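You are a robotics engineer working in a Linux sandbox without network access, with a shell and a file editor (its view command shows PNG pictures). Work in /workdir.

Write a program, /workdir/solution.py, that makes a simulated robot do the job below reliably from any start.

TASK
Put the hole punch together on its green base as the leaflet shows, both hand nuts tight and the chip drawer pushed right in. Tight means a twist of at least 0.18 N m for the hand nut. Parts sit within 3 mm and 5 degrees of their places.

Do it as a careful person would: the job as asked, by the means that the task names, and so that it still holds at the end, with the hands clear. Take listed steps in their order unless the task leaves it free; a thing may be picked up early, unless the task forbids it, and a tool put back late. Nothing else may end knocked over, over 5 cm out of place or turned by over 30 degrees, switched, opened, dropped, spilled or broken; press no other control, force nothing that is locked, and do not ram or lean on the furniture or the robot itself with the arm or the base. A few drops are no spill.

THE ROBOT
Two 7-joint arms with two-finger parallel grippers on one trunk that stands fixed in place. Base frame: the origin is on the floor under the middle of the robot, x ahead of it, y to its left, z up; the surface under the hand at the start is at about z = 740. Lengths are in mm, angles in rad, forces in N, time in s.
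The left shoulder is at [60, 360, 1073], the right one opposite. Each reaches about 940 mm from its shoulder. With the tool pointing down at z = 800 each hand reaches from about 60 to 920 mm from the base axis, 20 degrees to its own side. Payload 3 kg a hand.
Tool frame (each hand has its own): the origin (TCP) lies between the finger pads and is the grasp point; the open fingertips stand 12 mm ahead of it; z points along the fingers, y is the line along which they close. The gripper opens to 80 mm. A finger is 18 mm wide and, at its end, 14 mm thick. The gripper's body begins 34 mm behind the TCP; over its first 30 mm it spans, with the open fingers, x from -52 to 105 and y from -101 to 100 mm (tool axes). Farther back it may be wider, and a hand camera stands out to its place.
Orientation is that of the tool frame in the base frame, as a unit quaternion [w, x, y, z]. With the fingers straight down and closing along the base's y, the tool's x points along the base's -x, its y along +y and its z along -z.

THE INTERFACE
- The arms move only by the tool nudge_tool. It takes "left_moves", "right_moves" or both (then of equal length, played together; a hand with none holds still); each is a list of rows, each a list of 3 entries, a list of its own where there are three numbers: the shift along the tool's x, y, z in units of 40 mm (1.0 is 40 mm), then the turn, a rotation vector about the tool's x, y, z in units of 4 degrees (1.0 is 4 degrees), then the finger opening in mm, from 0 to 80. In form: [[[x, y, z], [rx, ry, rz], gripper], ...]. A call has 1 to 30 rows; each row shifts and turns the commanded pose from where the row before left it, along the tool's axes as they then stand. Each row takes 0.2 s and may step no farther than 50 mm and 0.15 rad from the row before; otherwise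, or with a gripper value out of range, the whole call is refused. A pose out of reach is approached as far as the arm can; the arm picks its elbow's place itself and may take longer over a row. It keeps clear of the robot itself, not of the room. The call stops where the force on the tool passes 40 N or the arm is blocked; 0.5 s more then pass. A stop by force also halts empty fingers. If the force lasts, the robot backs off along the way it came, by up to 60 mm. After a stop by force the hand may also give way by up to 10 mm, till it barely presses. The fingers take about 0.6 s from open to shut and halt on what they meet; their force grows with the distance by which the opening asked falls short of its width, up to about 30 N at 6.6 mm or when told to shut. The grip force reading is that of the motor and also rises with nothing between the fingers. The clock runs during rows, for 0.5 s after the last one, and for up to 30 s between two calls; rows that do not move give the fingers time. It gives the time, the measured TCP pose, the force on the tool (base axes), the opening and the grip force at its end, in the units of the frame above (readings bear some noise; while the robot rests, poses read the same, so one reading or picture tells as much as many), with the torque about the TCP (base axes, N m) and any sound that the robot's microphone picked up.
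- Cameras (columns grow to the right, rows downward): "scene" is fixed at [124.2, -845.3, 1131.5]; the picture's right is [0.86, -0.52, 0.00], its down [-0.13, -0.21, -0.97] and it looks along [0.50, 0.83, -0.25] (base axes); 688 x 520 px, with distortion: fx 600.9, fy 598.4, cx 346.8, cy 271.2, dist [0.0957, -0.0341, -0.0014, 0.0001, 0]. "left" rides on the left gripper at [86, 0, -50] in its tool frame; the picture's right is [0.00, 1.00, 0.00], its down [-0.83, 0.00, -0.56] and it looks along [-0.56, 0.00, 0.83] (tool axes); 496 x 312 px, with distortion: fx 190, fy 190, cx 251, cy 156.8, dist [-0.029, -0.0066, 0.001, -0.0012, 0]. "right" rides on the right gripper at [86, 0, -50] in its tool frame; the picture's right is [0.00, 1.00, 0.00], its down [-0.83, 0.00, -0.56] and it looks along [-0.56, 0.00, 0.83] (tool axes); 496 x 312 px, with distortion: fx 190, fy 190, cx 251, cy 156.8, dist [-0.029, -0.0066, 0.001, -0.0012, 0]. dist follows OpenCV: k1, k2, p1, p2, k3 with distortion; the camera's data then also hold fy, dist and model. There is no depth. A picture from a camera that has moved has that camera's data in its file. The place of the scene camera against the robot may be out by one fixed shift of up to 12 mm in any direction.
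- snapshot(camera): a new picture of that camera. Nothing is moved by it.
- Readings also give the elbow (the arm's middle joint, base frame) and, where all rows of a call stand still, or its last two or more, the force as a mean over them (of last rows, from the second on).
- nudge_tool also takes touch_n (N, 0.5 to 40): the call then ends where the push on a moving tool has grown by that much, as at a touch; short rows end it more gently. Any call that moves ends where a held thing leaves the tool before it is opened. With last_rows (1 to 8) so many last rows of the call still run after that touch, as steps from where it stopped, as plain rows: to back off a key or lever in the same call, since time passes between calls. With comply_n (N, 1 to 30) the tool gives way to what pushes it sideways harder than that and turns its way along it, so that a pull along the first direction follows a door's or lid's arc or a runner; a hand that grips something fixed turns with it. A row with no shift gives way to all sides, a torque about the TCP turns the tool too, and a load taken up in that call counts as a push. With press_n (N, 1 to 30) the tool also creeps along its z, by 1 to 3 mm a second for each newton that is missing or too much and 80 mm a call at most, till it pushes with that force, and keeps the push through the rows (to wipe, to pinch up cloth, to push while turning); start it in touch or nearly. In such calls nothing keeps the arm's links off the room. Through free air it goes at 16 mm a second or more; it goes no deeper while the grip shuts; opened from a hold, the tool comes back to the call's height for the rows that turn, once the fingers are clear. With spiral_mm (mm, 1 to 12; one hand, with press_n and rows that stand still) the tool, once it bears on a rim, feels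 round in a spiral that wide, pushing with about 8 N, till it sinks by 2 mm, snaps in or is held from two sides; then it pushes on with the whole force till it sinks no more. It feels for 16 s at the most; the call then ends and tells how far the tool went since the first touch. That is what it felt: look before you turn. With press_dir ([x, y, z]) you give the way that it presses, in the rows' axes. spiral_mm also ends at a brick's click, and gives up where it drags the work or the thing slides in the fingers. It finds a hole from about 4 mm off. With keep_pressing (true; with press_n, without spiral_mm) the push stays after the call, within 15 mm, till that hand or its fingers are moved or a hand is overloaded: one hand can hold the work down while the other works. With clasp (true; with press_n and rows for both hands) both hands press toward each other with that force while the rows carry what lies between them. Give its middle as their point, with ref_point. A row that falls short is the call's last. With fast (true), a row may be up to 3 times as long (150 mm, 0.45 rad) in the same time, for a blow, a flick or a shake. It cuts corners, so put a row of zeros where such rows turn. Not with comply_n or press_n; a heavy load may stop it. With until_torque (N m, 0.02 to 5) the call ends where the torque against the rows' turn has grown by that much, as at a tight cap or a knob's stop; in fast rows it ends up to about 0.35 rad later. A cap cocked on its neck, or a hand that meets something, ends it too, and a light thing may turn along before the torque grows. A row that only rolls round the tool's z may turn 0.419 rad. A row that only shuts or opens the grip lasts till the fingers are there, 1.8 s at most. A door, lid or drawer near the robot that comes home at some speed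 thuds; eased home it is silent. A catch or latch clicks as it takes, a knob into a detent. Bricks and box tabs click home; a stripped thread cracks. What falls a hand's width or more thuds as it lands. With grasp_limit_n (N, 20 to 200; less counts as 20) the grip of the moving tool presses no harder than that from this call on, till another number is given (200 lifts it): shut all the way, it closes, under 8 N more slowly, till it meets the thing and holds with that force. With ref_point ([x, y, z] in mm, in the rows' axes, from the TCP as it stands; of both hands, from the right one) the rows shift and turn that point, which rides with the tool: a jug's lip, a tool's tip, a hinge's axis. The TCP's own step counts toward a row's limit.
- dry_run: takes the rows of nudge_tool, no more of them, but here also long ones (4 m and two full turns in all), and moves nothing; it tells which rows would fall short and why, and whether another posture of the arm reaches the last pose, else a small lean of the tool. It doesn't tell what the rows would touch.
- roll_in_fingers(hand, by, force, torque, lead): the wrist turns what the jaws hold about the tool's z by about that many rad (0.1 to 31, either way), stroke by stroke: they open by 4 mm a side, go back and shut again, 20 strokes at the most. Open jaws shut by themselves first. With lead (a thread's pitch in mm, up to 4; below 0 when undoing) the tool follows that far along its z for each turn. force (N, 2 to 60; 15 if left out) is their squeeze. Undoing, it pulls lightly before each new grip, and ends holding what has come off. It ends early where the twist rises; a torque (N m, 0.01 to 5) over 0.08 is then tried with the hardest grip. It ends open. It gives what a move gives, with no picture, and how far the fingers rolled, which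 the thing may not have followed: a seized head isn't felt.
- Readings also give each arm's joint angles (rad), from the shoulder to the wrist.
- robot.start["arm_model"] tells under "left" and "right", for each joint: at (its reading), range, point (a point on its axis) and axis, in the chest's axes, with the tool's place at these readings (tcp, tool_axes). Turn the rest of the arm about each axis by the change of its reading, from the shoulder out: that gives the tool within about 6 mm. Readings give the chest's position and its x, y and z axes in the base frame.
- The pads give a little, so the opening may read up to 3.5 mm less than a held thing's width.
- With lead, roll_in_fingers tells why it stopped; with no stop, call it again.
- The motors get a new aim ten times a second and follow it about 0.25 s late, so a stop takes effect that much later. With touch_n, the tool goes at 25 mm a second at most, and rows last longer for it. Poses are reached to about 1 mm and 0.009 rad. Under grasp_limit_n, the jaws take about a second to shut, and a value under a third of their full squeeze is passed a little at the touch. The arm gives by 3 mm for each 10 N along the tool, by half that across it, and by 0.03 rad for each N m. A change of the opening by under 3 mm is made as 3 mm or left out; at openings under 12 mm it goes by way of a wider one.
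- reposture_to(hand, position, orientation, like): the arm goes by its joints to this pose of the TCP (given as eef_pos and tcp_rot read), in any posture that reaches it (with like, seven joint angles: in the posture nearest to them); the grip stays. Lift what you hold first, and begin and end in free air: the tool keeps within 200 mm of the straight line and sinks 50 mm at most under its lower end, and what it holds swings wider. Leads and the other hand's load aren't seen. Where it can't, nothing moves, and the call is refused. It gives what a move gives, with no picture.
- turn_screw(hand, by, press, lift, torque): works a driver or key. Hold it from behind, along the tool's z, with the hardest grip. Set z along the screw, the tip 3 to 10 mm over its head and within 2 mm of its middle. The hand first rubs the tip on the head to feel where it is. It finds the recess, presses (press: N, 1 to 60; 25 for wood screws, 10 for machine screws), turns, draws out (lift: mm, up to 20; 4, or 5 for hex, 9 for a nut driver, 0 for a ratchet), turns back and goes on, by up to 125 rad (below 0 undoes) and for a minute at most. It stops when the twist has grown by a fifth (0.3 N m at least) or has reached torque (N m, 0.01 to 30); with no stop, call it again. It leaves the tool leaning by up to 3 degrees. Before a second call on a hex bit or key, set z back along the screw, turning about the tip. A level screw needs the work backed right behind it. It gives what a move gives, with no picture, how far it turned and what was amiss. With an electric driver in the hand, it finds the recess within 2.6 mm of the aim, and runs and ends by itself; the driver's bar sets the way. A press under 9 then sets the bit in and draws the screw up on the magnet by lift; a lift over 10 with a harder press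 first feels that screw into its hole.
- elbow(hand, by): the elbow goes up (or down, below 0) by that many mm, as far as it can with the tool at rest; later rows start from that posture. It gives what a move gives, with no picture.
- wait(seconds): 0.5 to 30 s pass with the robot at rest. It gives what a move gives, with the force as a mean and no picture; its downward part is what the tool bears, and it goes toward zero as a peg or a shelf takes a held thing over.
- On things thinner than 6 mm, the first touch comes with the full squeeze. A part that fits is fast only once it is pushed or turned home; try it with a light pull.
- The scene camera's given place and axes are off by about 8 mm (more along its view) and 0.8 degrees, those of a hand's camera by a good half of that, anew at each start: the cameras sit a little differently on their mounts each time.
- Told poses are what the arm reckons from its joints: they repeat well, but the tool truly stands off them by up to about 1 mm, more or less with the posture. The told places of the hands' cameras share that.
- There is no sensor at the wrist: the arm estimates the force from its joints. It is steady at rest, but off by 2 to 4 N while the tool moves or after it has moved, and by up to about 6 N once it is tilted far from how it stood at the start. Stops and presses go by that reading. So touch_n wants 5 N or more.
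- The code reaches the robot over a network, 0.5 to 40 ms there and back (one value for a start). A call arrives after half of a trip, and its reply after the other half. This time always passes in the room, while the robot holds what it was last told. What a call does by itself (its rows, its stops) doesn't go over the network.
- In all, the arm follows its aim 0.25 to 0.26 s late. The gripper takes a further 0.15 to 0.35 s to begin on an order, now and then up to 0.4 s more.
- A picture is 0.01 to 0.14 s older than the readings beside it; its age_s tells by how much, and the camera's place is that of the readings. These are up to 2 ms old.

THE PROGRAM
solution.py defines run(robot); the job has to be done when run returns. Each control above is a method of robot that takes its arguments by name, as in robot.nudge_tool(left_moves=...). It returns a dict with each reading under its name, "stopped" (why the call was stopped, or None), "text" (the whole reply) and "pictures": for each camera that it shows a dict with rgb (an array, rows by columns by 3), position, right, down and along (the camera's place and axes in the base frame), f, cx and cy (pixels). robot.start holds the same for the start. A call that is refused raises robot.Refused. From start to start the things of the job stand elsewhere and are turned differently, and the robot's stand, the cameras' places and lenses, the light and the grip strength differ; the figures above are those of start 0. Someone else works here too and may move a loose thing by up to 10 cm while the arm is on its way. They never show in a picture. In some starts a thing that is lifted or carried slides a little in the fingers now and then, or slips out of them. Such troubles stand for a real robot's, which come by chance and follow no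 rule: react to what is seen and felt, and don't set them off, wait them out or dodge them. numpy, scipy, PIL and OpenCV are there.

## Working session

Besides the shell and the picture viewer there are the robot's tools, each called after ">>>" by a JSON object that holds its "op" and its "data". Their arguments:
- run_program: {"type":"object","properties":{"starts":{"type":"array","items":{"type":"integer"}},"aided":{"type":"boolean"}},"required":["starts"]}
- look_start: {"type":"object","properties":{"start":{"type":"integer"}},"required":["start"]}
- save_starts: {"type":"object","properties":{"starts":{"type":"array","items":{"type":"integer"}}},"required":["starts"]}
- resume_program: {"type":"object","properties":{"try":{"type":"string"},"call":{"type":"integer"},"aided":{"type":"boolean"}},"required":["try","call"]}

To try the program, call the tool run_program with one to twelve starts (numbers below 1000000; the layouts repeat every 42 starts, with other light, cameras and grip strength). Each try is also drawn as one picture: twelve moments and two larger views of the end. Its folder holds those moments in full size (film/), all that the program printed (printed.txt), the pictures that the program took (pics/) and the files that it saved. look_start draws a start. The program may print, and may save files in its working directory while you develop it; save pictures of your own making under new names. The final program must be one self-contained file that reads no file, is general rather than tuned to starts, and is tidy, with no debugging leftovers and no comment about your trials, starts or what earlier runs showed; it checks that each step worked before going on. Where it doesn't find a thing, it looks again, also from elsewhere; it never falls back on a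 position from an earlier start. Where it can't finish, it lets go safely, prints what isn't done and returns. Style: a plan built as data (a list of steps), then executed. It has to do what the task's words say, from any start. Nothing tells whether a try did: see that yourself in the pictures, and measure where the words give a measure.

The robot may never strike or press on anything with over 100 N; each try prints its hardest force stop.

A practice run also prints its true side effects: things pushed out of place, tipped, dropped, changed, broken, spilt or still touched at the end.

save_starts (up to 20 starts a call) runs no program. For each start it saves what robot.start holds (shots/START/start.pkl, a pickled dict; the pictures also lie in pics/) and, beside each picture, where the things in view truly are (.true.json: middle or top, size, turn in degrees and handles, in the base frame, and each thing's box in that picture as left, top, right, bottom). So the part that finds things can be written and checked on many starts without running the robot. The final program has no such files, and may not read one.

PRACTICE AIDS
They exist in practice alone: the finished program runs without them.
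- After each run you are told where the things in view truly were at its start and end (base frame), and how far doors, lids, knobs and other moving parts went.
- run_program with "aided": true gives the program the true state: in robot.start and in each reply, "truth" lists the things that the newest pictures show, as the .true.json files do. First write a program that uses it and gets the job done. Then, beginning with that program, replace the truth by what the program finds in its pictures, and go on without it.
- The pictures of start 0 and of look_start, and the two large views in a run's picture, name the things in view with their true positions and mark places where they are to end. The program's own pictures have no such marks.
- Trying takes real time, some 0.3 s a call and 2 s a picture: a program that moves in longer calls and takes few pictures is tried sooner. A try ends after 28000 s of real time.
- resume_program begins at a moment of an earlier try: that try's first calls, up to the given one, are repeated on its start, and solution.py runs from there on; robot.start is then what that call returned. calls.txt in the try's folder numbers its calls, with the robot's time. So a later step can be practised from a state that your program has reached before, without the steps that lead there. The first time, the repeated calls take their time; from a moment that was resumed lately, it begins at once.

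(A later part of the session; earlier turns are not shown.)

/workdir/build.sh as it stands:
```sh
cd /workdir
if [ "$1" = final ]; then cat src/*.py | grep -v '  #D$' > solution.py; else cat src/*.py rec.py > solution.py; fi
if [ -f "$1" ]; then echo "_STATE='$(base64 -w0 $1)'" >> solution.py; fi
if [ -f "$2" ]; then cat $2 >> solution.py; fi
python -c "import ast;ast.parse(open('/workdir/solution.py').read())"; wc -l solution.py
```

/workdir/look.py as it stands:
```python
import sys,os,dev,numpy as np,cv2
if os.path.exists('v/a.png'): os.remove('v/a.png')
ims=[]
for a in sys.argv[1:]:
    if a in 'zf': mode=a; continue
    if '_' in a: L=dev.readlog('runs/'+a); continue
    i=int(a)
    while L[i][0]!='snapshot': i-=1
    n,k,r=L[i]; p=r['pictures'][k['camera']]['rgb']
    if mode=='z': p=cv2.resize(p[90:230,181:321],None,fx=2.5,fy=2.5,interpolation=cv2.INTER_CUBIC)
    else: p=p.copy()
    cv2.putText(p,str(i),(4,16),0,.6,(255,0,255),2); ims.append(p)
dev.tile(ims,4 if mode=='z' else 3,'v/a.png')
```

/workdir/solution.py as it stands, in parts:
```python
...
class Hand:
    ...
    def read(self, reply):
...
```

View /workdir/v/a.png

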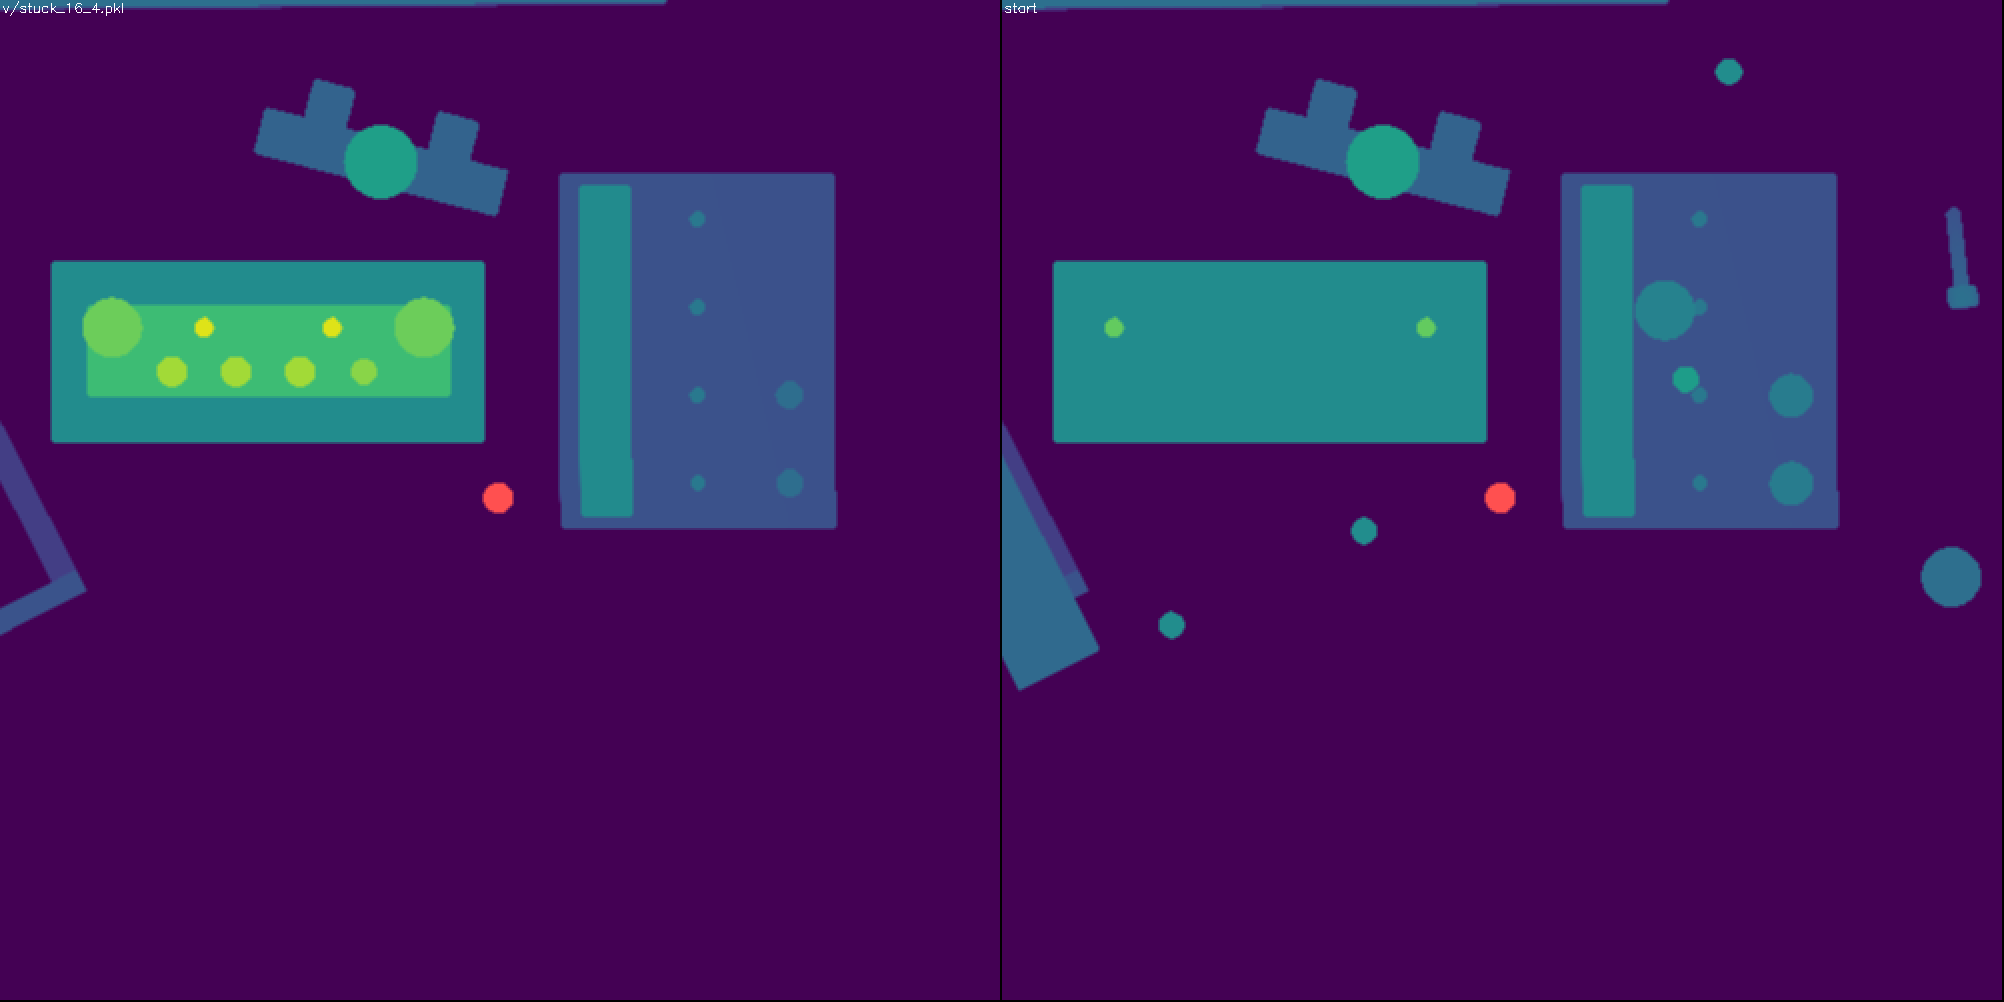

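```bash
cd /workdir; ls -d runs/*start16 runs/*start4216 runs/*start142 2>/dev/null; grep -n "found pin\|MOVE pin\|UNFIN\|look_for" runs/034_start142/notes.txt | cut -c1-200 | head -40; cat det.py
```

```text
runs/022_start4216
runs/032_start16
runs/034_start142
12:34   found pin 4 (0, 8) (array([ 626., -245.,  745.]), 0.23) (array([660., 252., 745.]), 0.2) (array([ 781., -163.,  745.]), 0.09) (array([530., 624., 745.]), 0.08)
69:97 MOVE pin fit left [660.3 252.1 745.2] -> [451.5  12.2 742.7] w 14 26.0 26.0 cost 0 0 0
261:374 MOVE pin fit right [427.3  20.5 745.3] -> [570.3 115.4 779. ] w 14 26.0 26.0 cost 1 1 1
279:396 MOVE pin fit left [ 625.7 -244.8  745.4] -> [570.3  83.4 779. ] w 14 26.0 26.0 cost 1 2 1
296:415 look_for pin
302:451   found pin 2 (0, 8) (array([512., -33., 745.]), 0.17) (array([ 781., -163.,  745.]), 0.1)
303:451   found pin 1 (28, 34, 57) (array([565., 128., 821.]), 0.07)
304:451 MOVE pin lift left [511.6 -32.7 745.4] -> [442.5  -4.3 742.7] w 9 21.0 21.0 cost 3 0 0
311:463   found pin 2 (0, 8) (array([514., -32., 745.]), 0.28) (array([513., -42., 766.]), 0.09)
312:463   found pin 1 (28, 34, 57) (array([555.,  34., 822.]), 0.11)
313:463 MOVE pin lift right [513.9 -32.5 745.3] -> [476.5  37.2 742.7] w 9 21.0 21.0 cost 3 0 0
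320:472   found pin 2 (0, 8) (array([514., -33., 745.]), 0.26) (array([511., -37., 764.]), 0.0)
321:472   found pin 2 (28, 34, 57) (array([556.,  34., 821.]), 0.12) (array([582.,  53., 821.]), 0.1)
322:472 MOVE pin lift left [513.9 -32.5 745.3] -> [454.8  24.5 742.7] w 9 21.0 21.0 cost 5 0 0
329:486 MOVE pin fit left [433.4  25.9 745.3] -> [570.3 147.4 779. ] w 14 26.0 26.0 cost 1 1 1
350:510   found pin 1 (0, 8)
351:510   found pin 1 (28, 34, 57) (array([564.,  72., 818.]), 0.12)
355:516   found pin 1 (0, 8)
356:516   found pin 1 (28, 34, 57) (array([566.,  66., 821.]), 0.08)
357:516 look_for pin
364:552   found pin 1 (0, 8) (array([ 781., -163.,  745.]), 0.09)
365:552   found pin 1 (28, 34, 57) (array([580., 164., 800.]), 0.07)
366:552 look_for pin
371:584   found pin 1 (0, 8) (array([581., 625., 745.]), 0.1)
372:584 MOVE pin lift left [581.4 625.2 745.3] -> [479.8  -0.6 742.7] w 9 21.0 21.0 cost 4 1 0
378:597   found pin 1 (0, 8) (array([579., 623., 750.]), 0.26)
379:597 MOVE pin lift left [579.4 623.4 749.8] -> [442.5 -21.8 742.7] w 9 21.0 21.0 cost 4 1 0
385:610   found pin 1 (0, 8) (array([579., 622., 745.]), 0.2)
386:610   found pin 1 (28, 34, 57)
387:610 look_for pin
393:648   found pin 1 (0, 8) (array([ 780., -163.,  745.]), 0.11)
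394:648   found pin 1 (28, 34, 57) (array([580.,  43., 803.]), 0.07)
395:648 look_for pin
399:680   found pin 1 (0, 8) (array([576., 620., 750.]), 0.13)
400:680   found pin 1 (28, 34, 57) (array([579.,  39., 801.]), 0.06)
401:680 look_for pin
407:716   found pin 1 (0, 8) (array([532., 625., 745.]), 0.14)
408:716 MOVE pin lift left [532.2 625.3 745.3] -> [479.8  -0.6 742.7] w 9 21.0 21.0 cost 4 1 0
416:729   found pin 1 (0, 8) (array([532., 624., 745.]), 0.24)
417:729 MOVE pin lift left [531.9 624.4 745.3] -> [467.6   3.2 742.7] w 9 21.0 21.0 cost 4 0 0
from vis import *
globals().update({k:v for k,v in S.__dict__.items() if k[0]!='_'})
def err(f,T):
    c=[t for t in T if t.kind is f.kind]; t=min(c,key=lambda t:np.linalg.norm(t.middle-f.middle))
    d=np.linalg.norm(t.middle-f.middle); a=angle_between(t.pose[:3,2],f.pose[:3,2])
    if f.kind in(SPRING,NUT,SPACER,PIN): a=min(a,180-a)
    if t.tilt<60: a=abs(min(angle_between(Z,f.pose[:3,2]),180)-t.tilt)
    if not f.kind.round: m=2 if f.kind is REST else 1; a=max(a,abs(wrapped(m*(bearing(t.pose[:3,0])-bearing(f.pose[:3,0]))))/m)
    return d,a
def one(s):
    H,V,L,b=calibrated(s); T=true_things(s); known=[b]; c=b.pose[:3,3]; area=Area(c-[330,570,0],c+[300,560,0]); out=[]; t0=time.time()
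    for k,n in ((BOARD,1),(DIE,1),(GUIDE,1),(REST,1),(BAR,1),(DRAWER,1),(NUT,2),(SPACER,2),(SPRING,4),(PIN,4)):
        if k is NUT: known+=find_clutter(V,area,known)
        F=search(k,V,area,known,n,k.lifts); known+=F
        out.append((k.name,n,[(f.support,*err(f,T),f.pose) for f in F]))
    pickle.dump([(t.kind.name,t.pose,t.kind.solids if t.kind.name in('leaflet','tray') else None) for t in known],open(f'scenes/{s}.pkl','wb'))
    return s,out,time.time()-t0
if __name__=='__main__':
    from multiprocessing import Pool
    cv2.setNumThreads(1)
    ss=[int(a) for a in sys.argv[1:]] or range(42)
    R=Pool(2).map(one,ss,1); pickle.dump(R,open('det.pkl','wb')); print('time',np.mean([r[2] for r in R]))
    for i in range(10):
        good=[];bad=[];msg=[]
        for s,out,_ in R:
            name,n,F=out[i]
            for j,f in enumerate(F):
                ok=f[1]<4.5 and f[2]<(30 if i==9 else 10)
                (good if ok else bad).append(f[:3])
                if j<n and not ok: msg.append('%d(%.2f %.0fmm %.0fdeg)'%(s,*f[:3]))
            if len(F)<n: msg.append('%d:only %d'%(s,len(F)))
        g=np.array(good+[(1,0,0)]); print(name,'good',len(g),'sup',np.percentile(g[:,0],[0,5,50]),'err',g[:,1:].mean(0),'false',np.sort([b[0] for b in bad if b[1]>10])[::-1][:4],*msg[:14])
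```

```bash
cd /workdir; sh build.sh; python -c "import ast;ast.parse(open('solution.py').read())"; wc -l solution.py; cp -r src src_bak11
```

```text
2017 solution.py
2017 solution.py
```

>>> {"op": "run_program", "data": {"starts": [154,156,157,158,159,160,161,162,163,184]}}

```text
start 154: the program ran to its end; ended at 1283 s after 564 calls; force stops 0; side effects: none; picture: runs/040_start154/film.png
truly, at the start (base frame, mm): die plate middle [574.0, 252.0, 751.0], turned 1.0 degrees; guide block middle [521.0, 333.0, 783.0], turned 7.0 degrees; brass spacer middle [562.0, -220.0, 758.0], turned -89.0 degrees; brass spacer middle [606.0, -219.0, 758.0], turned -89.0 degrees; return spring middle [666.0, -72.0, 753.0], turned 11.0 degrees; punch pin middle [467.0, -220.0, 745.0], turned 8.0 degrees; return spring middle [528.0, 20.0, 753.0], turned 64.0 degrees; punch pin middle [514.0, -34.0, 745.0], turned -143.0 degrees; return spring middle [422.0, 0.0, 753.0], turned -64.0 degrees; punch pin middle [548.0, -87.0, 745.0], turned 91.0 degrees; return spring middle [573.0, 45.0, 753.0], turned 111.0 degrees; punch pin middle [705.0, -39.0, 745.0], turned -88.0 degrees; press bar middle [736.0, 180.0, 759.0], turned -115.0 degrees; chip drawer middle [609.0, -372.0, 748.0], turned -73.0 degrees; hand nut middle [650.0, -218.0, 756.0], turned -89.0 degrees; hand nut middle [738.0, -293.0, 748.0], turned 163.0 degrees
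truly, at the end (base frame, mm): die plate middle [630.0, 50.0, 771.0], turned -90.0 degrees; guide block middle [630.0, 50.0, 814.0], turned -90.0 degrees; return spring middle [621.0, 2.0, 806.0], turned 159.0 degrees; return spring middle [620.0, 33.0, 806.0], turned 158.0 degrees; punch pin middle [620.0, 2.0, 803.0], turned -165.0 degrees; return spring middle [619.0, 65.0, 806.0], turned 10.0 degrees; return spring middle [620.0, 98.0, 806.0], turned -124.0 degrees; press bar middle [627.0, 50.0, 847.0], turned -90.0 degrees; chip drawer middle [608.0, 49.0, 750.0], turned -90.0 degrees; hand nut middle [642.0, 128.0, 805.0], turned -79.0 degrees; hand nut middle [642.0, -28.0, 805.0], turned 171.0 degrees; brass letter middle [535.0, 505.0, 760.0], turned -88.0 degrees; brass letter middle [535.0, 445.0, 760.0], turned -90.0 degrees; brass letter middle [588.0, 505.0, 760.0], turned -87.0 degrees; brass letter middle [588.0, 445.0, 760.0], turned 2.0 degrees; type galley middle [615.0, 475.0, 744.0], turned -90.0 degrees

start 156: the program ran to its end; ended at 1115 s after 517 calls; force stops 0; side effects: none; picture: runs/040_start156/film.png
truly, at the start (base frame, mm): die plate middle [640.0, 243.0, 751.0], turned -9.0 degrees; guide block middle [652.0, 318.0, 783.0], turned -9.0 degrees; brass spacer middle [514.0, -211.0, 758.0], turned -90.0 degrees; brass spacer middle [558.0, -211.0, 758.0], turned -90.0 degrees; return spring middle [656.0, -362.0, 753.0], turned 162.0 degrees; punch pin middle [440.0, -189.0, 745.0], turned -27.0 degrees; return spring middle [431.0, -6.0, 753.0], turned 157.0 degrees; punch pin middle [506.0, 169.0, 745.0], turned 20.0 degrees; return spring middle [543.0, -147.0, 761.0], turned 139.0 degrees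; punch pin middle [713.0, -337.0, 745.0], turned 110.0 degrees; return spring middle [647.0, -61.0, 753.0], turned -23.0 degrees; punch pin middle [403.0, 49.0, 745.0], turned -116.0 degrees; press bar middle [678.0, 52.0, 759.0], turned -117.0 degrees; chip drawer middle [543.0, -318.0, 748.0], turned 99.0 degrees; hand nut middle [602.0, -211.0, 756.0], turned -90.0 degrees; hand nut middle [637.0, -281.0, 748.0], turned 65.0 degrees
truly, at the end (base frame, mm): die plate middle [580.0, 50.0, 771.0], turned -90.0 degrees; guide block middle [580.0, 50.0, 814.0], turned -90.0 degrees; brass spacer middle [592.0, 128.0, 776.0], turned -149.0 degrees; return spring middle [571.0, 2.0, 806.0], turned -144.0 degrees; punch pin middle [571.0, 2.0, 803.0], turned -165.0 degrees; return spring middle [570.0, 34.0, 806.0], turned -96.0 degrees; punch pin middle [570.0, 66.0, 803.0], turned 167.0 degrees; return spring middle [570.0, 98.0, 806.0], turned -163.0 degrees; punch pin middle [570.0, 34.0, 803.0], turned 15.0 degrees; return spring middle [570.0, 66.0, 806.0], turned 38.0 degrees; punch pin middle [570.0, 98.0, 803.0], turned -15.0 degrees; press bar middle [577.0, 50.0, 847.0], turned -90.0 degrees; chip drawer middle [558.0, 50.0, 750.0], turned -90.0 degrees; hand nut middle [592.0, -28.0, 805.0], turned -106.0 degrees; hand nut middle [592.0, 128.0, 805.0], turned 13.0 degrees; type galley middle [565.0, 475.0, 744.0], turned -90.0 degrees

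start 157: the program ran to its end; ended at 1174 s after 533 calls; force stops 0; side effects: none; picture: runs/040_start157/film.png
truly, at the start (base frame, mm): die plate middle [573.0, 108.0, 751.0], turned 11.0 degrees; guide block middle [576.0, 278.0, 775.0], turned -178.0 degrees; brass spacer middle [514.0, -311.0, 758.0], turned -90.0 degrees; brass spacer middle [558.0, -311.0, 758.0], turned -90.0 degrees; return spring middle [471.0, -10.0, 753.0], turned 36.0 degrees; punch pin middle [713.0, -163.0, 745.0], turned -9.0 degrees; return spring middle [419.0, -82.0, 753.0], turned 92.0 degrees; punch pin middle [400.0, -203.0, 745.0], turned 35.0 degrees; return spring middle [705.0, -271.0, 753.0], turned -154.0 degrees; punch pin middle [703.0, 81.0, 745.0], turned 134.0 degrees; return spring middle [484.0, -95.0, 753.0], turned 35.0 degrees; punch pin middle [665.0, -147.0, 745.0], turned -42.0 degrees; press bar middle [662.0, -48.0, 759.0], turned -85.0 degrees; chip drawer middle [368.0, -383.0, 748.0], turned 15.0 degrees; hand nut middle [670.0, -421.0, 748.0], turned -32.0 degrees; hand nut middle [702.0, -334.0, 748.0], turned -107.0 degrees
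truly, at the end (base frame, mm): die plate middle [580.0, -50.0, 771.0], turned -90.0 degrees; guide block middle [580.0, -50.0, 814.0], turned -90.0 degrees; return spring middle [571.0, -34.0, 806.0], turned 37.0 degrees; punch pin middle [570.0, -2.0, 803.0], turned 58.0 degrees; return spring middle [570.0, -2.0, 806.0], turned -97.0 degrees; punch pin middle [570.0, -97.0, 803.0], turned -136.0 degrees; return spring middle [570.0, -66.0, 806.0], turned -48.0 degrees; punch pin middle [570.0, -34.0, 803.0], turned -165.0 degrees; return spring middle [570.0, -98.0, 806.0], turned 61.0 degrees; punch pin middle [570.0, -66.0, 803.0], turned 46.0 degrees; press bar middle [577.0, -50.0, 847.0], turned -90.0 degrees; chip drawer middle [558.0, -50.0, 750.0], turned -90.0 degrees; hand nut middle [592.0, -128.0, 805.0], turned -46.0 degrees; hand nut middle [592.0, 28.0, 805.0], turned -61.0 degrees; brass letter middle [485.0, 345.0, 760.0], turned -90.0 degrees; brass letter middle [538.0, 405.0, 760.0], turned -87.0 degrees

start 158: the program ran to its end; ended at 1189 s after 538 calls; force stops 0; side effects: none; picture: runs/040_start158/film.png
truly, at the start (base frame, mm): die plate middle [548.0, 341.0, 751.0], turned 15.0 degrees; guide block middle [600.0, 442.0, 782.0], turned -163.0 degrees; brass spacer middle [514.0, -91.0, 758.0], turned -89.0 degrees; brass spacer middle [558.0, -91.0, 758.0], turned -89.0 degrees; return spring middle [464.0, 69.0, 753.0], turned 122.0 degrees; punch pin middle [741.0, -162.0, 745.0], turned -27.0 degrees; return spring middle [702.0, 119.0, 753.0], turned 80.0 degrees; punch pin middle [482.0, 270.0, 745.0], turned 74.0 degrees; return spring middle [523.0, -33.0, 761.0], turned -151.0 degrees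; punch pin middle [370.0, 107.0, 745.0], turned 110.0 degrees; return spring middle [426.0, 73.0, 753.0], turned 11.0 degrees; punch pin middle [720.0, -31.0, 745.0], turned 166.0 degrees; press bar middle [700.0, 215.0, 759.0], turned -96.0 degrees; chip drawer middle [400.0, -275.0, 748.0], turned 76.0 degrees; hand nut middle [611.0, -210.0, 748.0], turned -8.0 degrees; hand nut middle [731.0, -101.0, 748.0], turned 89.0 degrees
truly, at the end (base frame, mm): die plate middle [580.0, 150.0, 771.0], turned -90.0 degrees; guide block middle [581.0, 150.0, 814.0], turned -90.0 degrees; return spring middle [571.0, 198.0, 806.0], turned 94.0 degrees; punch pin middle [571.0, 198.0, 803.0], turned 62.0 degrees; return spring middle [571.0, 166.0, 806.0], turned 82.0 degrees; punch pin middle [571.0, 102.0, 803.0], turned -175.0 degrees; return spring middle [571.0, 134.0, 806.0], turned -115.0 degrees; punch pin middle [571.0, 134.0, 803.0], turned 34.0 degrees; return spring middle [571.0, 102.0, 806.0], turned -63.0 degrees; punch pin middle [570.0, 166.0, 803.0], turned -165.0 degrees; press bar middle [577.0, 150.0, 847.0], turned -90.0 degrees; chip drawer middle [558.0, 151.0, 750.0], turned -90.0 degrees; hand nut middle [592.0, 228.0, 805.0], turned 6.0 degrees; hand nut middle [592.0, 72.0, 805.0], turned -119.0 degrees; brass letter middle [538.0, 545.0, 760.0], turned 2.0 degrees; slat rest middle [538.0, 378.0, 744.0], turned 15.0 degrees

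start 159: the program ran to its end; ended at 1131 s after 493 calls; force stops 0; side effects: none; picture: runs/040_start159/film.png
truly, at the start (base frame, mm): die plate middle [580.0, 175.0, 751.0], turned 2.0 degrees; guide block middle [479.0, 282.0, 779.0], turned -153.0 degrees; brass spacer middle [496.0, -280.0, 758.0], turned -88.0 degrees; brass spacer middle [540.0, -278.0, 758.0], turned -88.0 degrees; return spring middle [509.0, -104.0, 753.0], turned -92.0 degrees; punch pin middle [463.0, -352.0, 745.0], turned -96.0 degrees; return spring middle [672.0, -91.0, 753.0], turned -147.0 degrees; punch pin middle [725.0, -386.0, 745.0], turned 172.0 degrees; return spring middle [481.0, -4.0, 753.0], turned 44.0 degrees; punch pin middle [641.0, -133.0, 745.0], turned 90.0 degrees; return spring middle [457.0, -237.0, 746.0], turned 93.0 degrees; punch pin middle [454.0, 47.0, 745.0], turned 50.0 degrees; press bar middle [685.0, 30.0, 759.0], turned -110.0 degrees; chip drawer middle [503.0, -464.0, 748.0], turned 69.0 degrees; hand nut middle [589.0, -306.0, 754.0], turned -167.0 degrees; hand nut middle [732.0, -266.0, 748.0], turned -15.0 degrees
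truly, at the end (base frame, mm): die plate middle [580.0, 0.0, 771.0], turned -90.0 degrees; guide block middle [579.0, -1.0, 814.0], turned -90.0 degrees; return spring middle [509.0, -104.0, 753.0], turned -92.0 degrees; punch pin middle [463.0, -352.0, 745.0], turned -96.0 degrees; return spring middle [672.0, -91.0, 753.0], turned -147.0 degrees; punch pin middle [725.0, -386.0, 745.0], turned 172.0 degrees; return spring middle [481.0, -4.0, 753.0], turned 44.0 degrees; punch pin middle [641.0, -133.0, 745.0], turned 90.0 degrees; return spring middle [457.0, -237.0, 746.0], turned 93.0 degrees; punch pin middle [405.0, 26.0, 745.0], turned -88.0 degrees; press bar middle [685.0, 30.0, 759.0], turned -110.0 degrees; chip drawer middle [503.0, -464.0, 748.0], turned 69.0 degrees; hand nut middle [592.0, 78.0, 805.0], turned -149.0 degrees; hand nut middle [592.0, -78.0, 812.0], turned -28.0 degrees; brass letter middle [485.0, 455.0, 760.0], turned -88.0 degrees; brass letter middle [485.0, 395.0, 760.0], turned -90.0 degrees
Not done, because a hand nut would not go tight: turn both hand nuts tight; stand a spring in each counterbore; put a pin through each spring; slip the press bar over the posts; start the chip drawer in its slot; push the chip drawer right in

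start 160: the program ran to its end; ended at 1389 s after 618 calls; force stops 0; side effects: none; picture: runs/040_start160/film.png
truly, at the start (base frame, mm): die plate middle [582.0, 230.0, 751.0], turned -3.0 degrees; guide block middle [546.0, 359.0, 780.0], turned -169.0 degrees; brass spacer middle [475.0, -203.0, 758.0], turned -89.0 degrees; brass spacer middle [519.0, -202.0, 758.0], turned -89.0 degrees; return spring middle [691.0, 90.0, 753.0], turned 130.0 degrees; punch pin middle [552.0, 167.0, 745.0], turned 85.0 degrees; return spring middle [477.0, 57.0, 753.0], turned 149.0 degrees; punch pin middle [663.0, -118.0, 745.0], turned 179.0 degrees; return spring middle [729.0, -250.0, 753.0], turned -180.0 degrees; punch pin middle [702.0, -140.0, 745.0], turned 36.0 degrees; return spring middle [643.0, -114.0, 746.0], turned 98.0 degrees; punch pin middle [542.0, -262.0, 745.0], turned -73.0 degrees; press bar middle [722.0, -7.0, 759.0], turned -67.0 degrees; chip drawer middle [599.0, -380.0, 748.0], turned -165.0 degrees; hand nut middle [563.0, -201.0, 756.0], turned -89.0 degrees; hand nut middle [610.0, -200.0, 756.0], turned -89.0 degrees
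truly, at the end (base frame, mm): die plate middle [630.0, 50.0, 771.0], turned -90.0 degrees; guide block middle [631.0, 50.0, 814.0], turned -90.0 degrees; brass spacer middle [642.0, 127.0, 776.0], turned 156.0 degrees; return spring middle [620.0, 99.0, 806.0], turned 65.0 degrees; punch pin middle [620.0, 2.0, 803.0], turned -165.0 degrees; return spring middle [620.0, 66.0, 806.0], turned 179.0 degrees; punch pin middle [635.0, 92.0, 813.0], turned 76.0 degrees; return spring middle [620.0, 33.0, 806.0], turned -141.0 degrees; punch pin middle [621.0, 66.0, 804.0], turned 120.0 degrees; return spring middle [620.0, 2.0, 806.0], turned -22.0 degrees; punch pin middle [621.0, 34.0, 804.0], turned -1.0 degrees; press bar middle [628.0, 49.0, 850.0], turned -90.0 degrees; chip drawer middle [608.0, 49.0, 750.0], turned -90.0 degrees; hand nut middle [642.0, 128.0, 805.0], turned -114.0 degrees; hand nut middle [642.0, -28.0, 805.0], turned -63.0 degrees; brass letter middle [535.0, 445.0, 760.0], turned -90.0 degrees

start 161: the program ran to its end; ended at 1015 s after 473 calls; force stops 0; side effects: none; picture: runs/040_start161/film.png
truly, at the start (base frame, mm): die plate middle [523.0, 136.0, 751.0], turned -14.0 degrees; guide block middle [740.0, 213.0, 775.0], turned -2.0 degrees; brass spacer middle [564.0, -311.0, 758.0], turned -90.0 degrees; brass spacer middle [608.0, -311.0, 758.0], turned -90.0 degrees; return spring middle [750.0, -225.0, 753.0], turned -146.0 degrees; punch pin middle [733.0, 83.0, 745.0], turned 17.0 degrees; return spring middle [750.0, -167.0, 753.0], turned -62.0 degrees; punch pin middle [643.0, -383.0, 745.0], turned 1.0 degrees; return spring middle [552.0, 60.0, 753.0], turned -16.0 degrees; punch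 pin middle [447.0, -69.0, 745.0], turned -50.0 degrees; return spring middle [505.0, -367.0, 753.0], turned -53.0 degrees; punch pin middle [491.0, 25.0, 745.0], turned -9.0 degrees; press bar middle [727.0, -59.0, 759.0], turned -92.0 degrees; chip drawer middle [541.0, -472.0, 748.0], turned -170.0 degrees; hand nut middle [739.0, -416.0, 748.0], turned 104.0 degrees; hand nut middle [765.0, -324.0, 748.0], turned 157.0 degrees
truly, at the end (base frame, mm): die plate middle [630.0, -50.0, 771.0], turned -90.0 degrees; guide block middle [630.0, -50.0, 814.0], turned -90.0 degrees; brass spacer middle [642.0, -128.0, 776.0], turned -75.0 degrees; return spring middle [621.0, -66.0, 806.0], turned -179.0 degrees; punch pin middle [620.0, -66.0, 803.0], turned 60.0 degrees; return spring middle [620.0, -34.0, 806.0], turned -125.0 degrees; punch pin middle [620.0, -34.0, 803.0], turned -165.0 degrees; return spring middle [620.0, -2.0, 806.0], turned -42.0 degrees; punch pin middle [620.0, -2.0, 803.0], turned 15.0 degrees; return spring middle [620.0, -98.0, 806.0], turned -157.0 degrees; punch pin middle [620.0, -98.0, 803.0], turned 120.0 degrees; press bar middle [627.0, -50.0, 847.0], turned -90.0 degrees; chip drawer middle [608.0, -50.0, 750.0], turned -90.0 degrees; hand nut middle [642.0, -128.0, 805.0], turned 107.0 degrees; hand nut middle [642.0, 28.0, 805.0], turned -146.0 degrees; brass letter middle [535.0, 405.0, 760.0], turned -88.0 degrees

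start 162: the program ran to its end; ended at 1154 s after 527 calls; force stops 0; side effects: none; picture: runs/040_start162/film.png
truly, at the start (base frame, mm): die plate middle [577.0, 232.0, 751.0], turned -6.0 degrees; guide block middle [690.0, 345.0, 775.0], turned 160.0 degrees; brass spacer middle [644.0, -196.0, 758.0], turned -95.0 degrees; brass spacer middle [688.0, -199.0, 758.0], turned -95.0 degrees; return spring middle [548.0, 140.0, 753.0], turned -175.0 degrees; punch pin middle [528.0, -210.0, 745.0], turned 147.0 degrees; return spring middle [601.0, -46.0, 753.0], turned -6.0 degrees; punch pin middle [585.0, -92.0, 745.0], turned 128.0 degrees; return spring middle [805.0, 36.0, 753.0], turned 21.0 degrees; punch pin middle [663.0, -231.0, 749.0], turned 46.0 degrees; return spring middle [622.0, 136.0, 753.0], turned -48.0 degrees; punch pin middle [708.0, -141.0, 753.0], turned 66.0 degrees; press bar middle [547.0, 43.0, 759.0], turned 110.0 degrees; chip drawer middle [681.0, -364.0, 748.0], turned 32.0 degrees; hand nut middle [732.0, -203.0, 756.0], turned -95.0 degrees; hand nut middle [803.0, -217.0, 754.0], turned -15.0 degrees
truly, at the end (base frame, mm): die plate middle [680.0, 50.0, 771.0], turned -90.0 degrees; guide block middle [681.0, 50.0, 814.0], turned -90.0 degrees; brass spacer middle [692.0, -28.0, 776.0], turned -110.0 degrees; return spring middle [671.0, 98.0, 806.0], turned 159.0 degrees; punch pin middle [670.0, 66.0, 803.0], turned 120.0 degrees; return spring middle [671.0, 33.0, 806.0], turned -23.0 degrees; punch pin middle [670.0, 34.0, 803.0], turned 30.0 degrees; return spring middle [670.0, 2.0, 806.0], turned 99.0 degrees; punch pin middle [670.0, 98.0, 803.0], turned 6.0 degrees; return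 spring middle [670.0, 66.0, 806.0], turned 177.0 degrees; punch pin middle [670.0, 2.0, 803.0], turned -164.0 degrees; press bar middle [677.0, 50.0, 847.0], turned -90.0 degrees; chip drawer middle [658.0, 49.0, 750.0], turned -90.0 degrees; hand nut middle [692.0, -28.0, 805.0], turned -150.0 degrees; hand nut middle [692.0, 128.0, 805.0], turned -63.0 degrees; brass letter middle [585.0, 505.0, 760.0], turned -88.0 degrees

start 163: the program ran to its end; ended at 1839 s after 798 calls; force stops 0; side effects: none; picture: runs/040_start163/film.png
truly, at the start (base frame, mm): die plate middle [611.0, 209.0, 751.0], turned -2.0 degrees; guide block middle [647.0, 334.0, 781.0], turned 11.0 degrees; brass spacer middle [500.0, -190.0, 758.0], turned -90.0 degrees; brass spacer middle [544.0, -190.0, 758.0], turned -90.0 degrees; return spring middle [672.0, -374.0, 753.0], turned -108.0 degrees; punch pin middle [394.0, -142.0, 745.0], turned -112.0 degrees; return spring middle [555.0, -441.0, 753.0], turned -144.0 degrees; punch pin middle [705.0, -188.0, 745.0], turned 148.0 degrees; return spring middle [735.0, -87.0, 753.0], turned 13.0 degrees; punch pin middle [571.0, -339.0, 745.0], turned -86.0 degrees; return spring middle [443.0, 5.0, 753.0], turned -75.0 degrees; punch pin middle [496.0, 120.0, 745.0], turned -155.0 degrees; press bar middle [680.0, 13.0, 759.0], turned 98.0 degrees; chip drawer middle [411.0, -312.0, 748.0], turned 23.0 degrees; hand nut middle [588.0, -190.0, 756.0], turned -90.0 degrees; hand nut middle [635.0, -190.0, 756.0], turned -90.0 degrees
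truly, at the end (base frame, mm): die plate middle [580.0, 50.0, 771.0], turned -90.0 degrees; guide block middle [580.0, 49.0, 814.0], turned -90.0 degrees; return spring middle [570.0, 2.0, 806.0], turned -53.0 degrees; punch pin middle [429.0, -25.0, 745.0], turned -122.0 degrees; return spring middle [570.0, 97.0, 806.0], turned 172.0 degrees; punch pin middle [377.0, 49.0, 745.0], turned 179.0 degrees; return spring middle [570.0, 33.0, 806.0], turned 10.0 degrees; punch pin middle [355.0, -52.0, 745.0], turned -1.0 degrees; return spring middle [577.0, 70.0, 802.0], turned -58.0 degrees; punch pin middle [496.0, 120.0, 745.0], turned -155.0 degrees; press bar middle [680.0, 13.0, 759.0], turned 98.0 degrees; chip drawer middle [411.0, -312.0, 748.0], turned 23.0 degrees; hand nut middle [592.0, 128.0, 805.0], turned -112.0 degrees; hand nut middle [592.0, -28.0, 805.0], turned -101.0 degrees; brass letter middle [485.0, 505.0, 760.0], turned -88.0 degrees; brass letter middle [485.0, 445.0, 760.0], turned -90.0 degrees
Not done, because no spring was found in a place where it can be taken: put a pin through each spring; slip the press bar over the posts; start the chip drawer in its slot; push the chip drawer right in

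start 184: the program ran to its end; ended at 1174 s after 546 calls; force stops 0; side effects: none; picture: runs/040_start184/film.png
truly, at the start (base frame, mm): die plate middle [502.0, 246.0, 751.0], turned 27.0 degrees; guide block middle [488.0, 335.0, 783.0], turned 35.0 degrees; brass spacer middle [514.0, -161.0, 758.0], turned -90.0 degrees; brass spacer middle [558.0, -161.0, 758.0], turned -90.0 degrees; return spring middle [720.0, -129.0, 753.0], turned 74.0 degrees; punch pin middle [781.0, -163.0, 745.0], turned -53.0 degrees; return spring middle [490.0, 53.0, 753.0], turned 16.0 degrees; punch pin middle [513.0, -33.0, 749.0], turned -150.0 degrees; return spring middle [443.0, 149.0, 753.0], turned -142.0 degrees; punch pin middle [626.0, -244.0, 745.0], turned -85.0 degrees; return spring middle [566.0, -108.0, 761.0], turned -98.0 degrees; punch pin middle [660.0, 253.0, 745.0], turned -85.0 degrees; press bar middle [682.0, 42.0, 759.0], turned -105.0 degrees; chip drawer middle [638.0, -372.0, 748.0], turned 11.0 degrees; hand nut middle [467.0, -241.0, 748.0], turned 42.0 degrees; hand nut middle [601.0, -98.0, 756.0], turned -179.0 degrees
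truly, at the end (base frame, mm): die plate middle [580.0, 100.0, 771.0], turned -90.0 degrees; guide block middle [581.0, 100.0, 814.0], turned -90.0 degrees; brass spacer middle [592.0, 178.0, 776.0], turned -68.0 degrees; return spring middle [571.0, 52.0, 806.0], turned 123.0 degrees; punch pin middle [571.0, 83.0, 803.0], turned -14.0 degrees; return spring middle [570.0, 116.0, 806.0], turned 40.0 degrees; punch pin middle [570.0, 116.0, 803.0], turned -119.0 degrees; return spring middle [570.0, 148.0, 806.0], turned -171.0 degrees; punch pin middle [570.0, 52.0, 803.0], turned 162.0 degrees; return spring middle [571.0, 84.0, 806.0], turned -41.0 degrees; punch pin middle [570.0, 147.0, 803.0], turned -45.0 degrees; press bar middle [577.0, 100.0, 847.0], turned -91.0 degrees; chip drawer middle [558.0, 100.0, 750.0], turned -90.0 degrees; hand nut middle [592.0, 22.0, 805.0], turned -42.0 degrees; hand nut middle [592.0, 178.0, 805.0], turned -64.0 degrees; brass letter middle [592.0, 495.0, 760.0], turned -85.0 degrees
```

```bash
cd /workdir; sed -n '/STEP start a hand nut/,$p' runs/040_start159/notes.txt | grep -v "travel True" | awk '/stroke/{n++; if(n%6!=1) next} {print}' | cut -c1-170 | head -120
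```

```text
112 STEP start a hand nut on each stud
112 MOVE hand nut fit right [ 731.7 -266.1  747.9] -> [591.6 -78.1 804. ] w 30 42.0 42.0 cost 0 0 0
115   refit hand nut 0.27 [ 731.7 -266.6  748. ] [-0.  -0.5  0.1] tilt 0
117   at grip [ 0.9 -0.3 -0.2] 
118   width 27.9 [ 0.5 -1.6 -1.1]
121   in hand 0.31  [0.1 0.1 0.1] [-0.2 -0.1  0.1]
121   correction 0.68 [0.1 0.2 0. ]
121   off [-0.8  0.2 -0.3] 0.1
123   in hand 0.33  [0.1 0.2 0.1] [-0.7 -0.   0.4]
123   correction 0.67 [ 0.   0.2 -0. ]
123   off [-0.1 -0.8 -0.3] 0.4
124   off [0.4 0.  0.2] 0.4
125   insert 9.3 of 10.0 [ 0.1  0.1 -9.3] [-0.1  0.7  0.9] 
128   sits hand nut 0.26 [591.1 -77.7 813.1] [-0.5  0.4  1.1] tilt 1
128 MOVE hand nut fit right [ 588.6 -305.5  753.5] -> [591.8  77.9 804. ] w 30 42.0 42.0 cost 0 0 0
130   refit hand nut 0.26 [ 588.2 -304.8  753.1] [-0.4  0.7 -0.4] tilt 26
132   at grip [ 0.6 -0.4  0.3] 
133   width 28.3 [-1.3 -0.4 -0.7]
134 LOST hand nut [ 589.3 -309.5  803.8] 8.5 stopped in row 3 (right hand): the held thing left the tool; the commanded pose 
135 look_around [ 589.4 -309.6  845.3]
141   refit chip drawer 0.39 [ 502.1 -464.5  748. ] [-0.2 -0.3  0.2] tilt 0
141   refit spring 0.52 [ 457.8 -237.1  746. ] [ 1.6 -0.5  0.1] tilt 90
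141   refit pin 0.31 [ 461.8 -352.3  745.4] [-0.6  0.1 -0.1] tilt 84
141   refit pin 0.40 [ 724.3 -386.6  745.4] [-0.1 -0.5  0.1] tilt 84
141   sits hand nut 0.00 [591.8  77.9 812. ] [0. 0. 0.] tilt 0
141   found hand nut 1 (0, 8) (array([ 591., -357.,  748.]), 0.4)
141 MOVE hand nut fit right [ 590.6 -357.5  748. ] -> [591.8  77.9 804. ] w 30 42.0 42.0 cost 0 0 0
143   refit hand nut 0.27 [ 590.2 -356.9  748. ] [-0.3  0.6 -0. ] tilt 0
145   at grip [0.2 0.  0.2] 
146   width 29.0 [-0.3 -1.3  0.3]
149   in hand 0.34  [0.1 0.5 0. ] [-1.2  0.1  0.7]
149   correction 0.41 [ 0.4 -0.2 -0.4]
149   off [-1.2  0.1 -1.5] 1.6
151   in hand 0.35  [0.1 0.5 0. ] [-1.2  0.1  0.8]
151   correction 0.42 [ 0.2 -0.5 -0.4]
151   off [ 0.2 -1.   0.7] 0.2
152   off [-0.3  0.4 -0.6] 0.2
153   insert 10.1 of 10.0 [ -0.4   1.  -10.1] [-1.6  0.6 -0.2] 
156   sits hand nut 0.15 [590.8  78.9 809.4] [-1.   0.9 -2.6] tilt 0
156 look_around [591.9  78.  812.1]
165 reposture left [ 0.2  0.5  0.3  1.9 -0.2  0.8  2. ] [ 0.5  0.5  0.   1.9 -0.   0.8 -0.9]
169   refit press bar 0.20 [684.9  29.7 758.8] [-0.3  0.2 -0.2] tilt 0
169   refit spring 0.54 [ 509.3 -103.9  752.9] [ 0.1  0.2 -0.1] tilt 0
169   refit spring 0.34 [671.1 -90.2 752.9] [-0.2  0.5 -0.1] tilt 0
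169   refit spring 0.56 [480.6  -4.3 752.9] [-0.2  0.2 -0.1] tilt 0
169   refit pin 0.25 [401.5  25.3 745.4] [-3.2 -0.3  0.1] tilt 84
169   refit hand nut 0.28 [591.2  78.3 806.1] [-0.6  0.3 -5.9] tilt 1
169   sits hand nut 0.30 [591.3  78.3 805.2] [-0.5  0.3 -6.8] tilt 0
169 MOVE hand nut fit left [591.2  78.3 806.1] -> [591.8  77.9 804. ] w 30 42.0 42.0 cost 0 0 0
171   refit hand nut 0.26 [591.5  78.2 805.6] [ 0.3 -0.  -0.5] tilt 2
173   at grip [ 0.3 -0.7 -0.1] 
174   width 28.7 [-0.1 -2.2 -0.3]
177   in hand 0.37  [ 0.1 -0.1  0.1] [-0.1  0.1  0.1]
177   correction 0.19 [-0.5 -0.5  0. ]
177   off [-0.7 -0.6 -0. ] 0.0
179   in hand 0.39  [ 0.1 -0.1  0.1] [-0.1  0.1  0.1]
179   correction 0.16 [-0.3 -0.4  0.1]
179   off [ 0.7 -0.4 -0.2] 0.0
180   off [-0.4  0.6 -0.5] 0.0
181   insert 10.4 of 10.0 [ -0.3   0.6 -10.4] [ 1.5 -0.7  0.5] 
184   sits hand nut 0.11 [592.   78.2 811.3] [ 0.2  0.3 -0.7] tilt 1
184 look_around [591.6  77.5 812.1]
194   refit press bar 0.20 [685.3  29.6 758.8] [ 0.3 -0.1 -0. ] tilt 0
194   refit spring 0.59 [ 509.4 -104.1  752.9] [ 0.1 -0.2  0. ] tilt 0
194   refit spring 0.34 [671.5 -90.5 752.9] [ 0.4 -0.3 -0. ] tilt 0
194   refit spring 0.54 [480.9  -4.2 752.9] [0.2 0.1 0. ] tilt 0
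194   refit pin 0.25 [402.   25.  745.4] [ 0.5 -0.3  0. ] tilt 84
194   refit hand nut 0.25 [591.8  77.8 806.5] [-0.  -0.1 -5.5] tilt 2
194   sits hand nut 0.30 [591.9  77.9 805.2] [ 0.1 -0.  -6.8] tilt 1
194 MOVE hand nut fit left [591.8  77.8 806.5] -> [591.8  77.9 804. ] w 30 42.0 42.0 cost 0 0 0
196   refit hand nut 0.28 [592.4  78.1 806. ] [ 0.6  0.3 -0.5] tilt 2
198   at grip [ 0.  -0.   0.3] 
199   width 28.7 [ 2.3 -0.5 -0.7]
202   in hand 0.39  [-0.  -0.1 -0. ] [-0.1  0.1  0.1]
202   correction 0.18 [-0.4 -0.1 -0. ]
202   off [-0.3 -0.   0.1] 0.3
203   insert 9.5 of 10.0 [ 0.3 -0.1 -9.5] [ 1.9 -1.   0.9] 
206   sits hand nut 0.08 [591.6  78.3 811.5] [-0.2  0.4 -0.5] tilt 0
206 look_around [592.   77.7 812.4]
216   refit press bar 0.20 [685.   29.5 758.9] [-0.2 -0.1  0.1] tilt 0
216   refit spring 0.59 [ 509.  -103.9  752.9] [-0.4  0.2  0. ] tilt 0
216   refit spring 0.33 [671.4 -90.8 752.9] [-0.1 -0.3  0. ] tilt 0
216   refit spring 0.45 [480.9  -4.2 752.9] [0. 0. 0.] tilt 0
216   refit pin 0.25 [402.   25.  745.4] [-0. -0.  0.] tilt 84
216   refit hand nut 0.25 [591.8  78.1 806.3] [-0.   0.1 -5.7] tilt 2
216   sits hand nut 0.29 [591.8  78.2 805.4] [ 0.   0.2 -6.6] tilt 1
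216 MOVE hand nut fit left [591.8  78.1 806.3] -> [591.8  77.9 804. ] w 30 42.0 42.0 cost 0 0 0
218   refit hand nut 0.27 [592.1  78.5 805.8] [ 0.3  0.4 -0.5] tilt 3
220   at grip [ 0.4 -0.6 -0.9] 
221   width 28.6 [ 0.7 -0.6  1.4]
224   in hand 0.36  [-0. -0.  0.] [-0.4  0.1  0.3]
224   correction 0.16 [-0.3 -0.4 -0. ]
224   off [-0.7  0.1 -0.2] 0.7
226   in hand 0.40  [ 0.  -0.   0.1] [-0.5  0.1  0.3]
226   correction 0.17 [-0.2 -0.4 -0. ]
226   off [-0.  -0.4  0.3] 0.1
227   insert 9.6 of 10.0 [ 0.2  0.3 -9.6] [ 1.9 -2.  -0.5] 
230   sits hand nut 0.10 [591.8  78.2 811.4] [ 0.   0.3 -0.6] tilt 1
230 look_around [591.8  78.2 812.1]
240   refit press bar 0.20 [685.3  29.7 758.9] [ 0.2  0.2 -0. ] tilt 0
240   refit spring 0.59 [ 509.7 -103.8  752.9] [ 0.6  0.1 -0.1] tilt 0
240   refit spring 0.38 [671.5 -90.4 752.9] [0.  0.4 0.1] tilt 0
240   refit spring 0.47 [481.1  -4.3 753. ] [ 0.2 -0.1  0.1] tilt 0
240   refit pin 0.27 [402.   24.7 745.4] [-0.  -0.3 -0. ] tilt 84
240   refit hand nut 0.26 [591.6  78.1 806.6] [-0.2  0.2 -5.4] tilt 1
240   sits hand nut 0.28 [591.6  78.  805.9] [-0.2  0.1 -6.1] tilt 1
240 MOVE hand nut fit left [591.6  78.1 806.6] -> [591.8  77.9 804. ] w 30 42.0 42.0 cost 0 0 0
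242   refit hand nut 0.24 [592.1  78.3 805.9] [ 0.5  0.2 -0.7] tilt 2
244   at grip [0.8 0.3 0.6] 
245   width 28.5 [ 3.1 -0.8  0.3]
248   in hand 0.39  [-0.1  0.  -0.1] [-0.4  0.1  0.3]
248   correction 0.16 [-0.5 -0.7  0.1]
248   off [-0.4 -0.5  0.3] 0.5
250   in hand 0.40  [-0.1  0.  -0.1] [-0.6  0.1  0.4]
250   correction 0.16 [-0.5 -0.7  0.1]
250   off [ 0.4 -0.1 -0.5] 0.1
251   insert 9.8 of 10.0 [ 0.6  0.6 -9.8] [ 1.4 -1.6 -0.3] 
254   sits hand nut 0.09 [591.7  78.2 811.4] [-0.1  0.3 -0.6] tilt 0
254 look_around [591.5  77.9 812.8]
264   refit press bar 0.19 [685.2  29.7 758.8] [-0.1 -0.  -0.1] tilt 0
```

```bash
cd /workdir; export OMP_NUM_THREADS=1 OPENBLAS_NUM_THREADS=1; python look.py 040_start159 z 115 121 128 130 143 149 156 171 177 184 196 218; sed -n '/STEP turn both/,$p' runs/040_start159/notes.txt | grep -v "travel True" | awk '/stroke/{n++; if(n%8!=1) next} {print}' | cut -c1-150 | head -50; grep -n "MOVE hand nut" runs/040_start159/notes.txt | tail -4 | cut -c1-120
```

```text
298 STEP turn both hand nuts tight
300   correction 0.65 [ 0.  -0.6 -0.1]
303   stroke 28.3 [ 1.5 -0.5 -0.9] 0.05 
319   stroke 28.1 [ 1.3 -1.3 -1.4] 0.02 
335   stroke 27.9 [ 1.9 -2.6  0.2] 0.12 
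348   twist 0 65 
351   twist 0 66 
354   twist 0 65 
357   twist 0 65 
360   twist 0 65 
363   twist 0 66 
366   twist 0 66 
369   twist 0 65 
372   twist 0 65 
375   twist 0 65 
378   twist 0 66 
381   twist 0 65 
384   twist 0 65 
387   twist 0 65 
390   twist 0 65 
393   twist 0 65 
397   correction 0.65 [-0.1 -0.7  0. ]
404   stroke 28.6 [-0.2 -0.8  3.4] 0.11 
420   stroke 28.1 [ 0.9  0.  -0.6] -0.07 
436   stroke 28.1 [3.  1.4 0. ] 0.04 
445   twist 0 65 
448   twist 0 65 
451   twist 0 65 
454   twist 0 65 
457   twist 0 65 
460   twist 0 65 
463   twist 0 65 
466   twist 0 66 
469   twist 0 65 
472   twist 0 66 
475   twist 0 65 
478   twist 0 65 
481   twist 0 66 
484   twist 0 65 
487   twist 0 65 
490   twist 0 65 
492 UNFINISHED a hand nut would not go tight Traceback (most recent call last):
  File "solution.py", line 1948, in run
    getattr(job, step.action)(step)
    ~~~~~~~~~~~~~~~~~~~~~~~~~^^^^^^
  File "solution.py", line 1872, in tighten
    raise Unfinished("a hand nut would not go tight")
<run_path>.Unfinished: a hand nut would not go tight

493 END real 1345 s, in calls 1106 s
161:216 MOVE hand nut fit left [591.8  78.1 806.3] -> [591.8  77.9 804. ] w 30 42.0 42.0 cost 0 0 0
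181:240 MOVE hand nut fit left [591.6  78.1 806.6] -> [591.8  77.9 804. ] w 30 42.0 42.0 cost 0 0 0
201:264 MOVE hand nut fit left [591.5  78.1 806.3] -> [591.8  77.9 804. ] w 30 42.0 42.0 cost 0 0 0
218:286 MOVE hand nut fit left [591.6  78.  806.5] -> [591.8  77.9 804. ] w 30 42.0 42.0 cost 0 0 0
```

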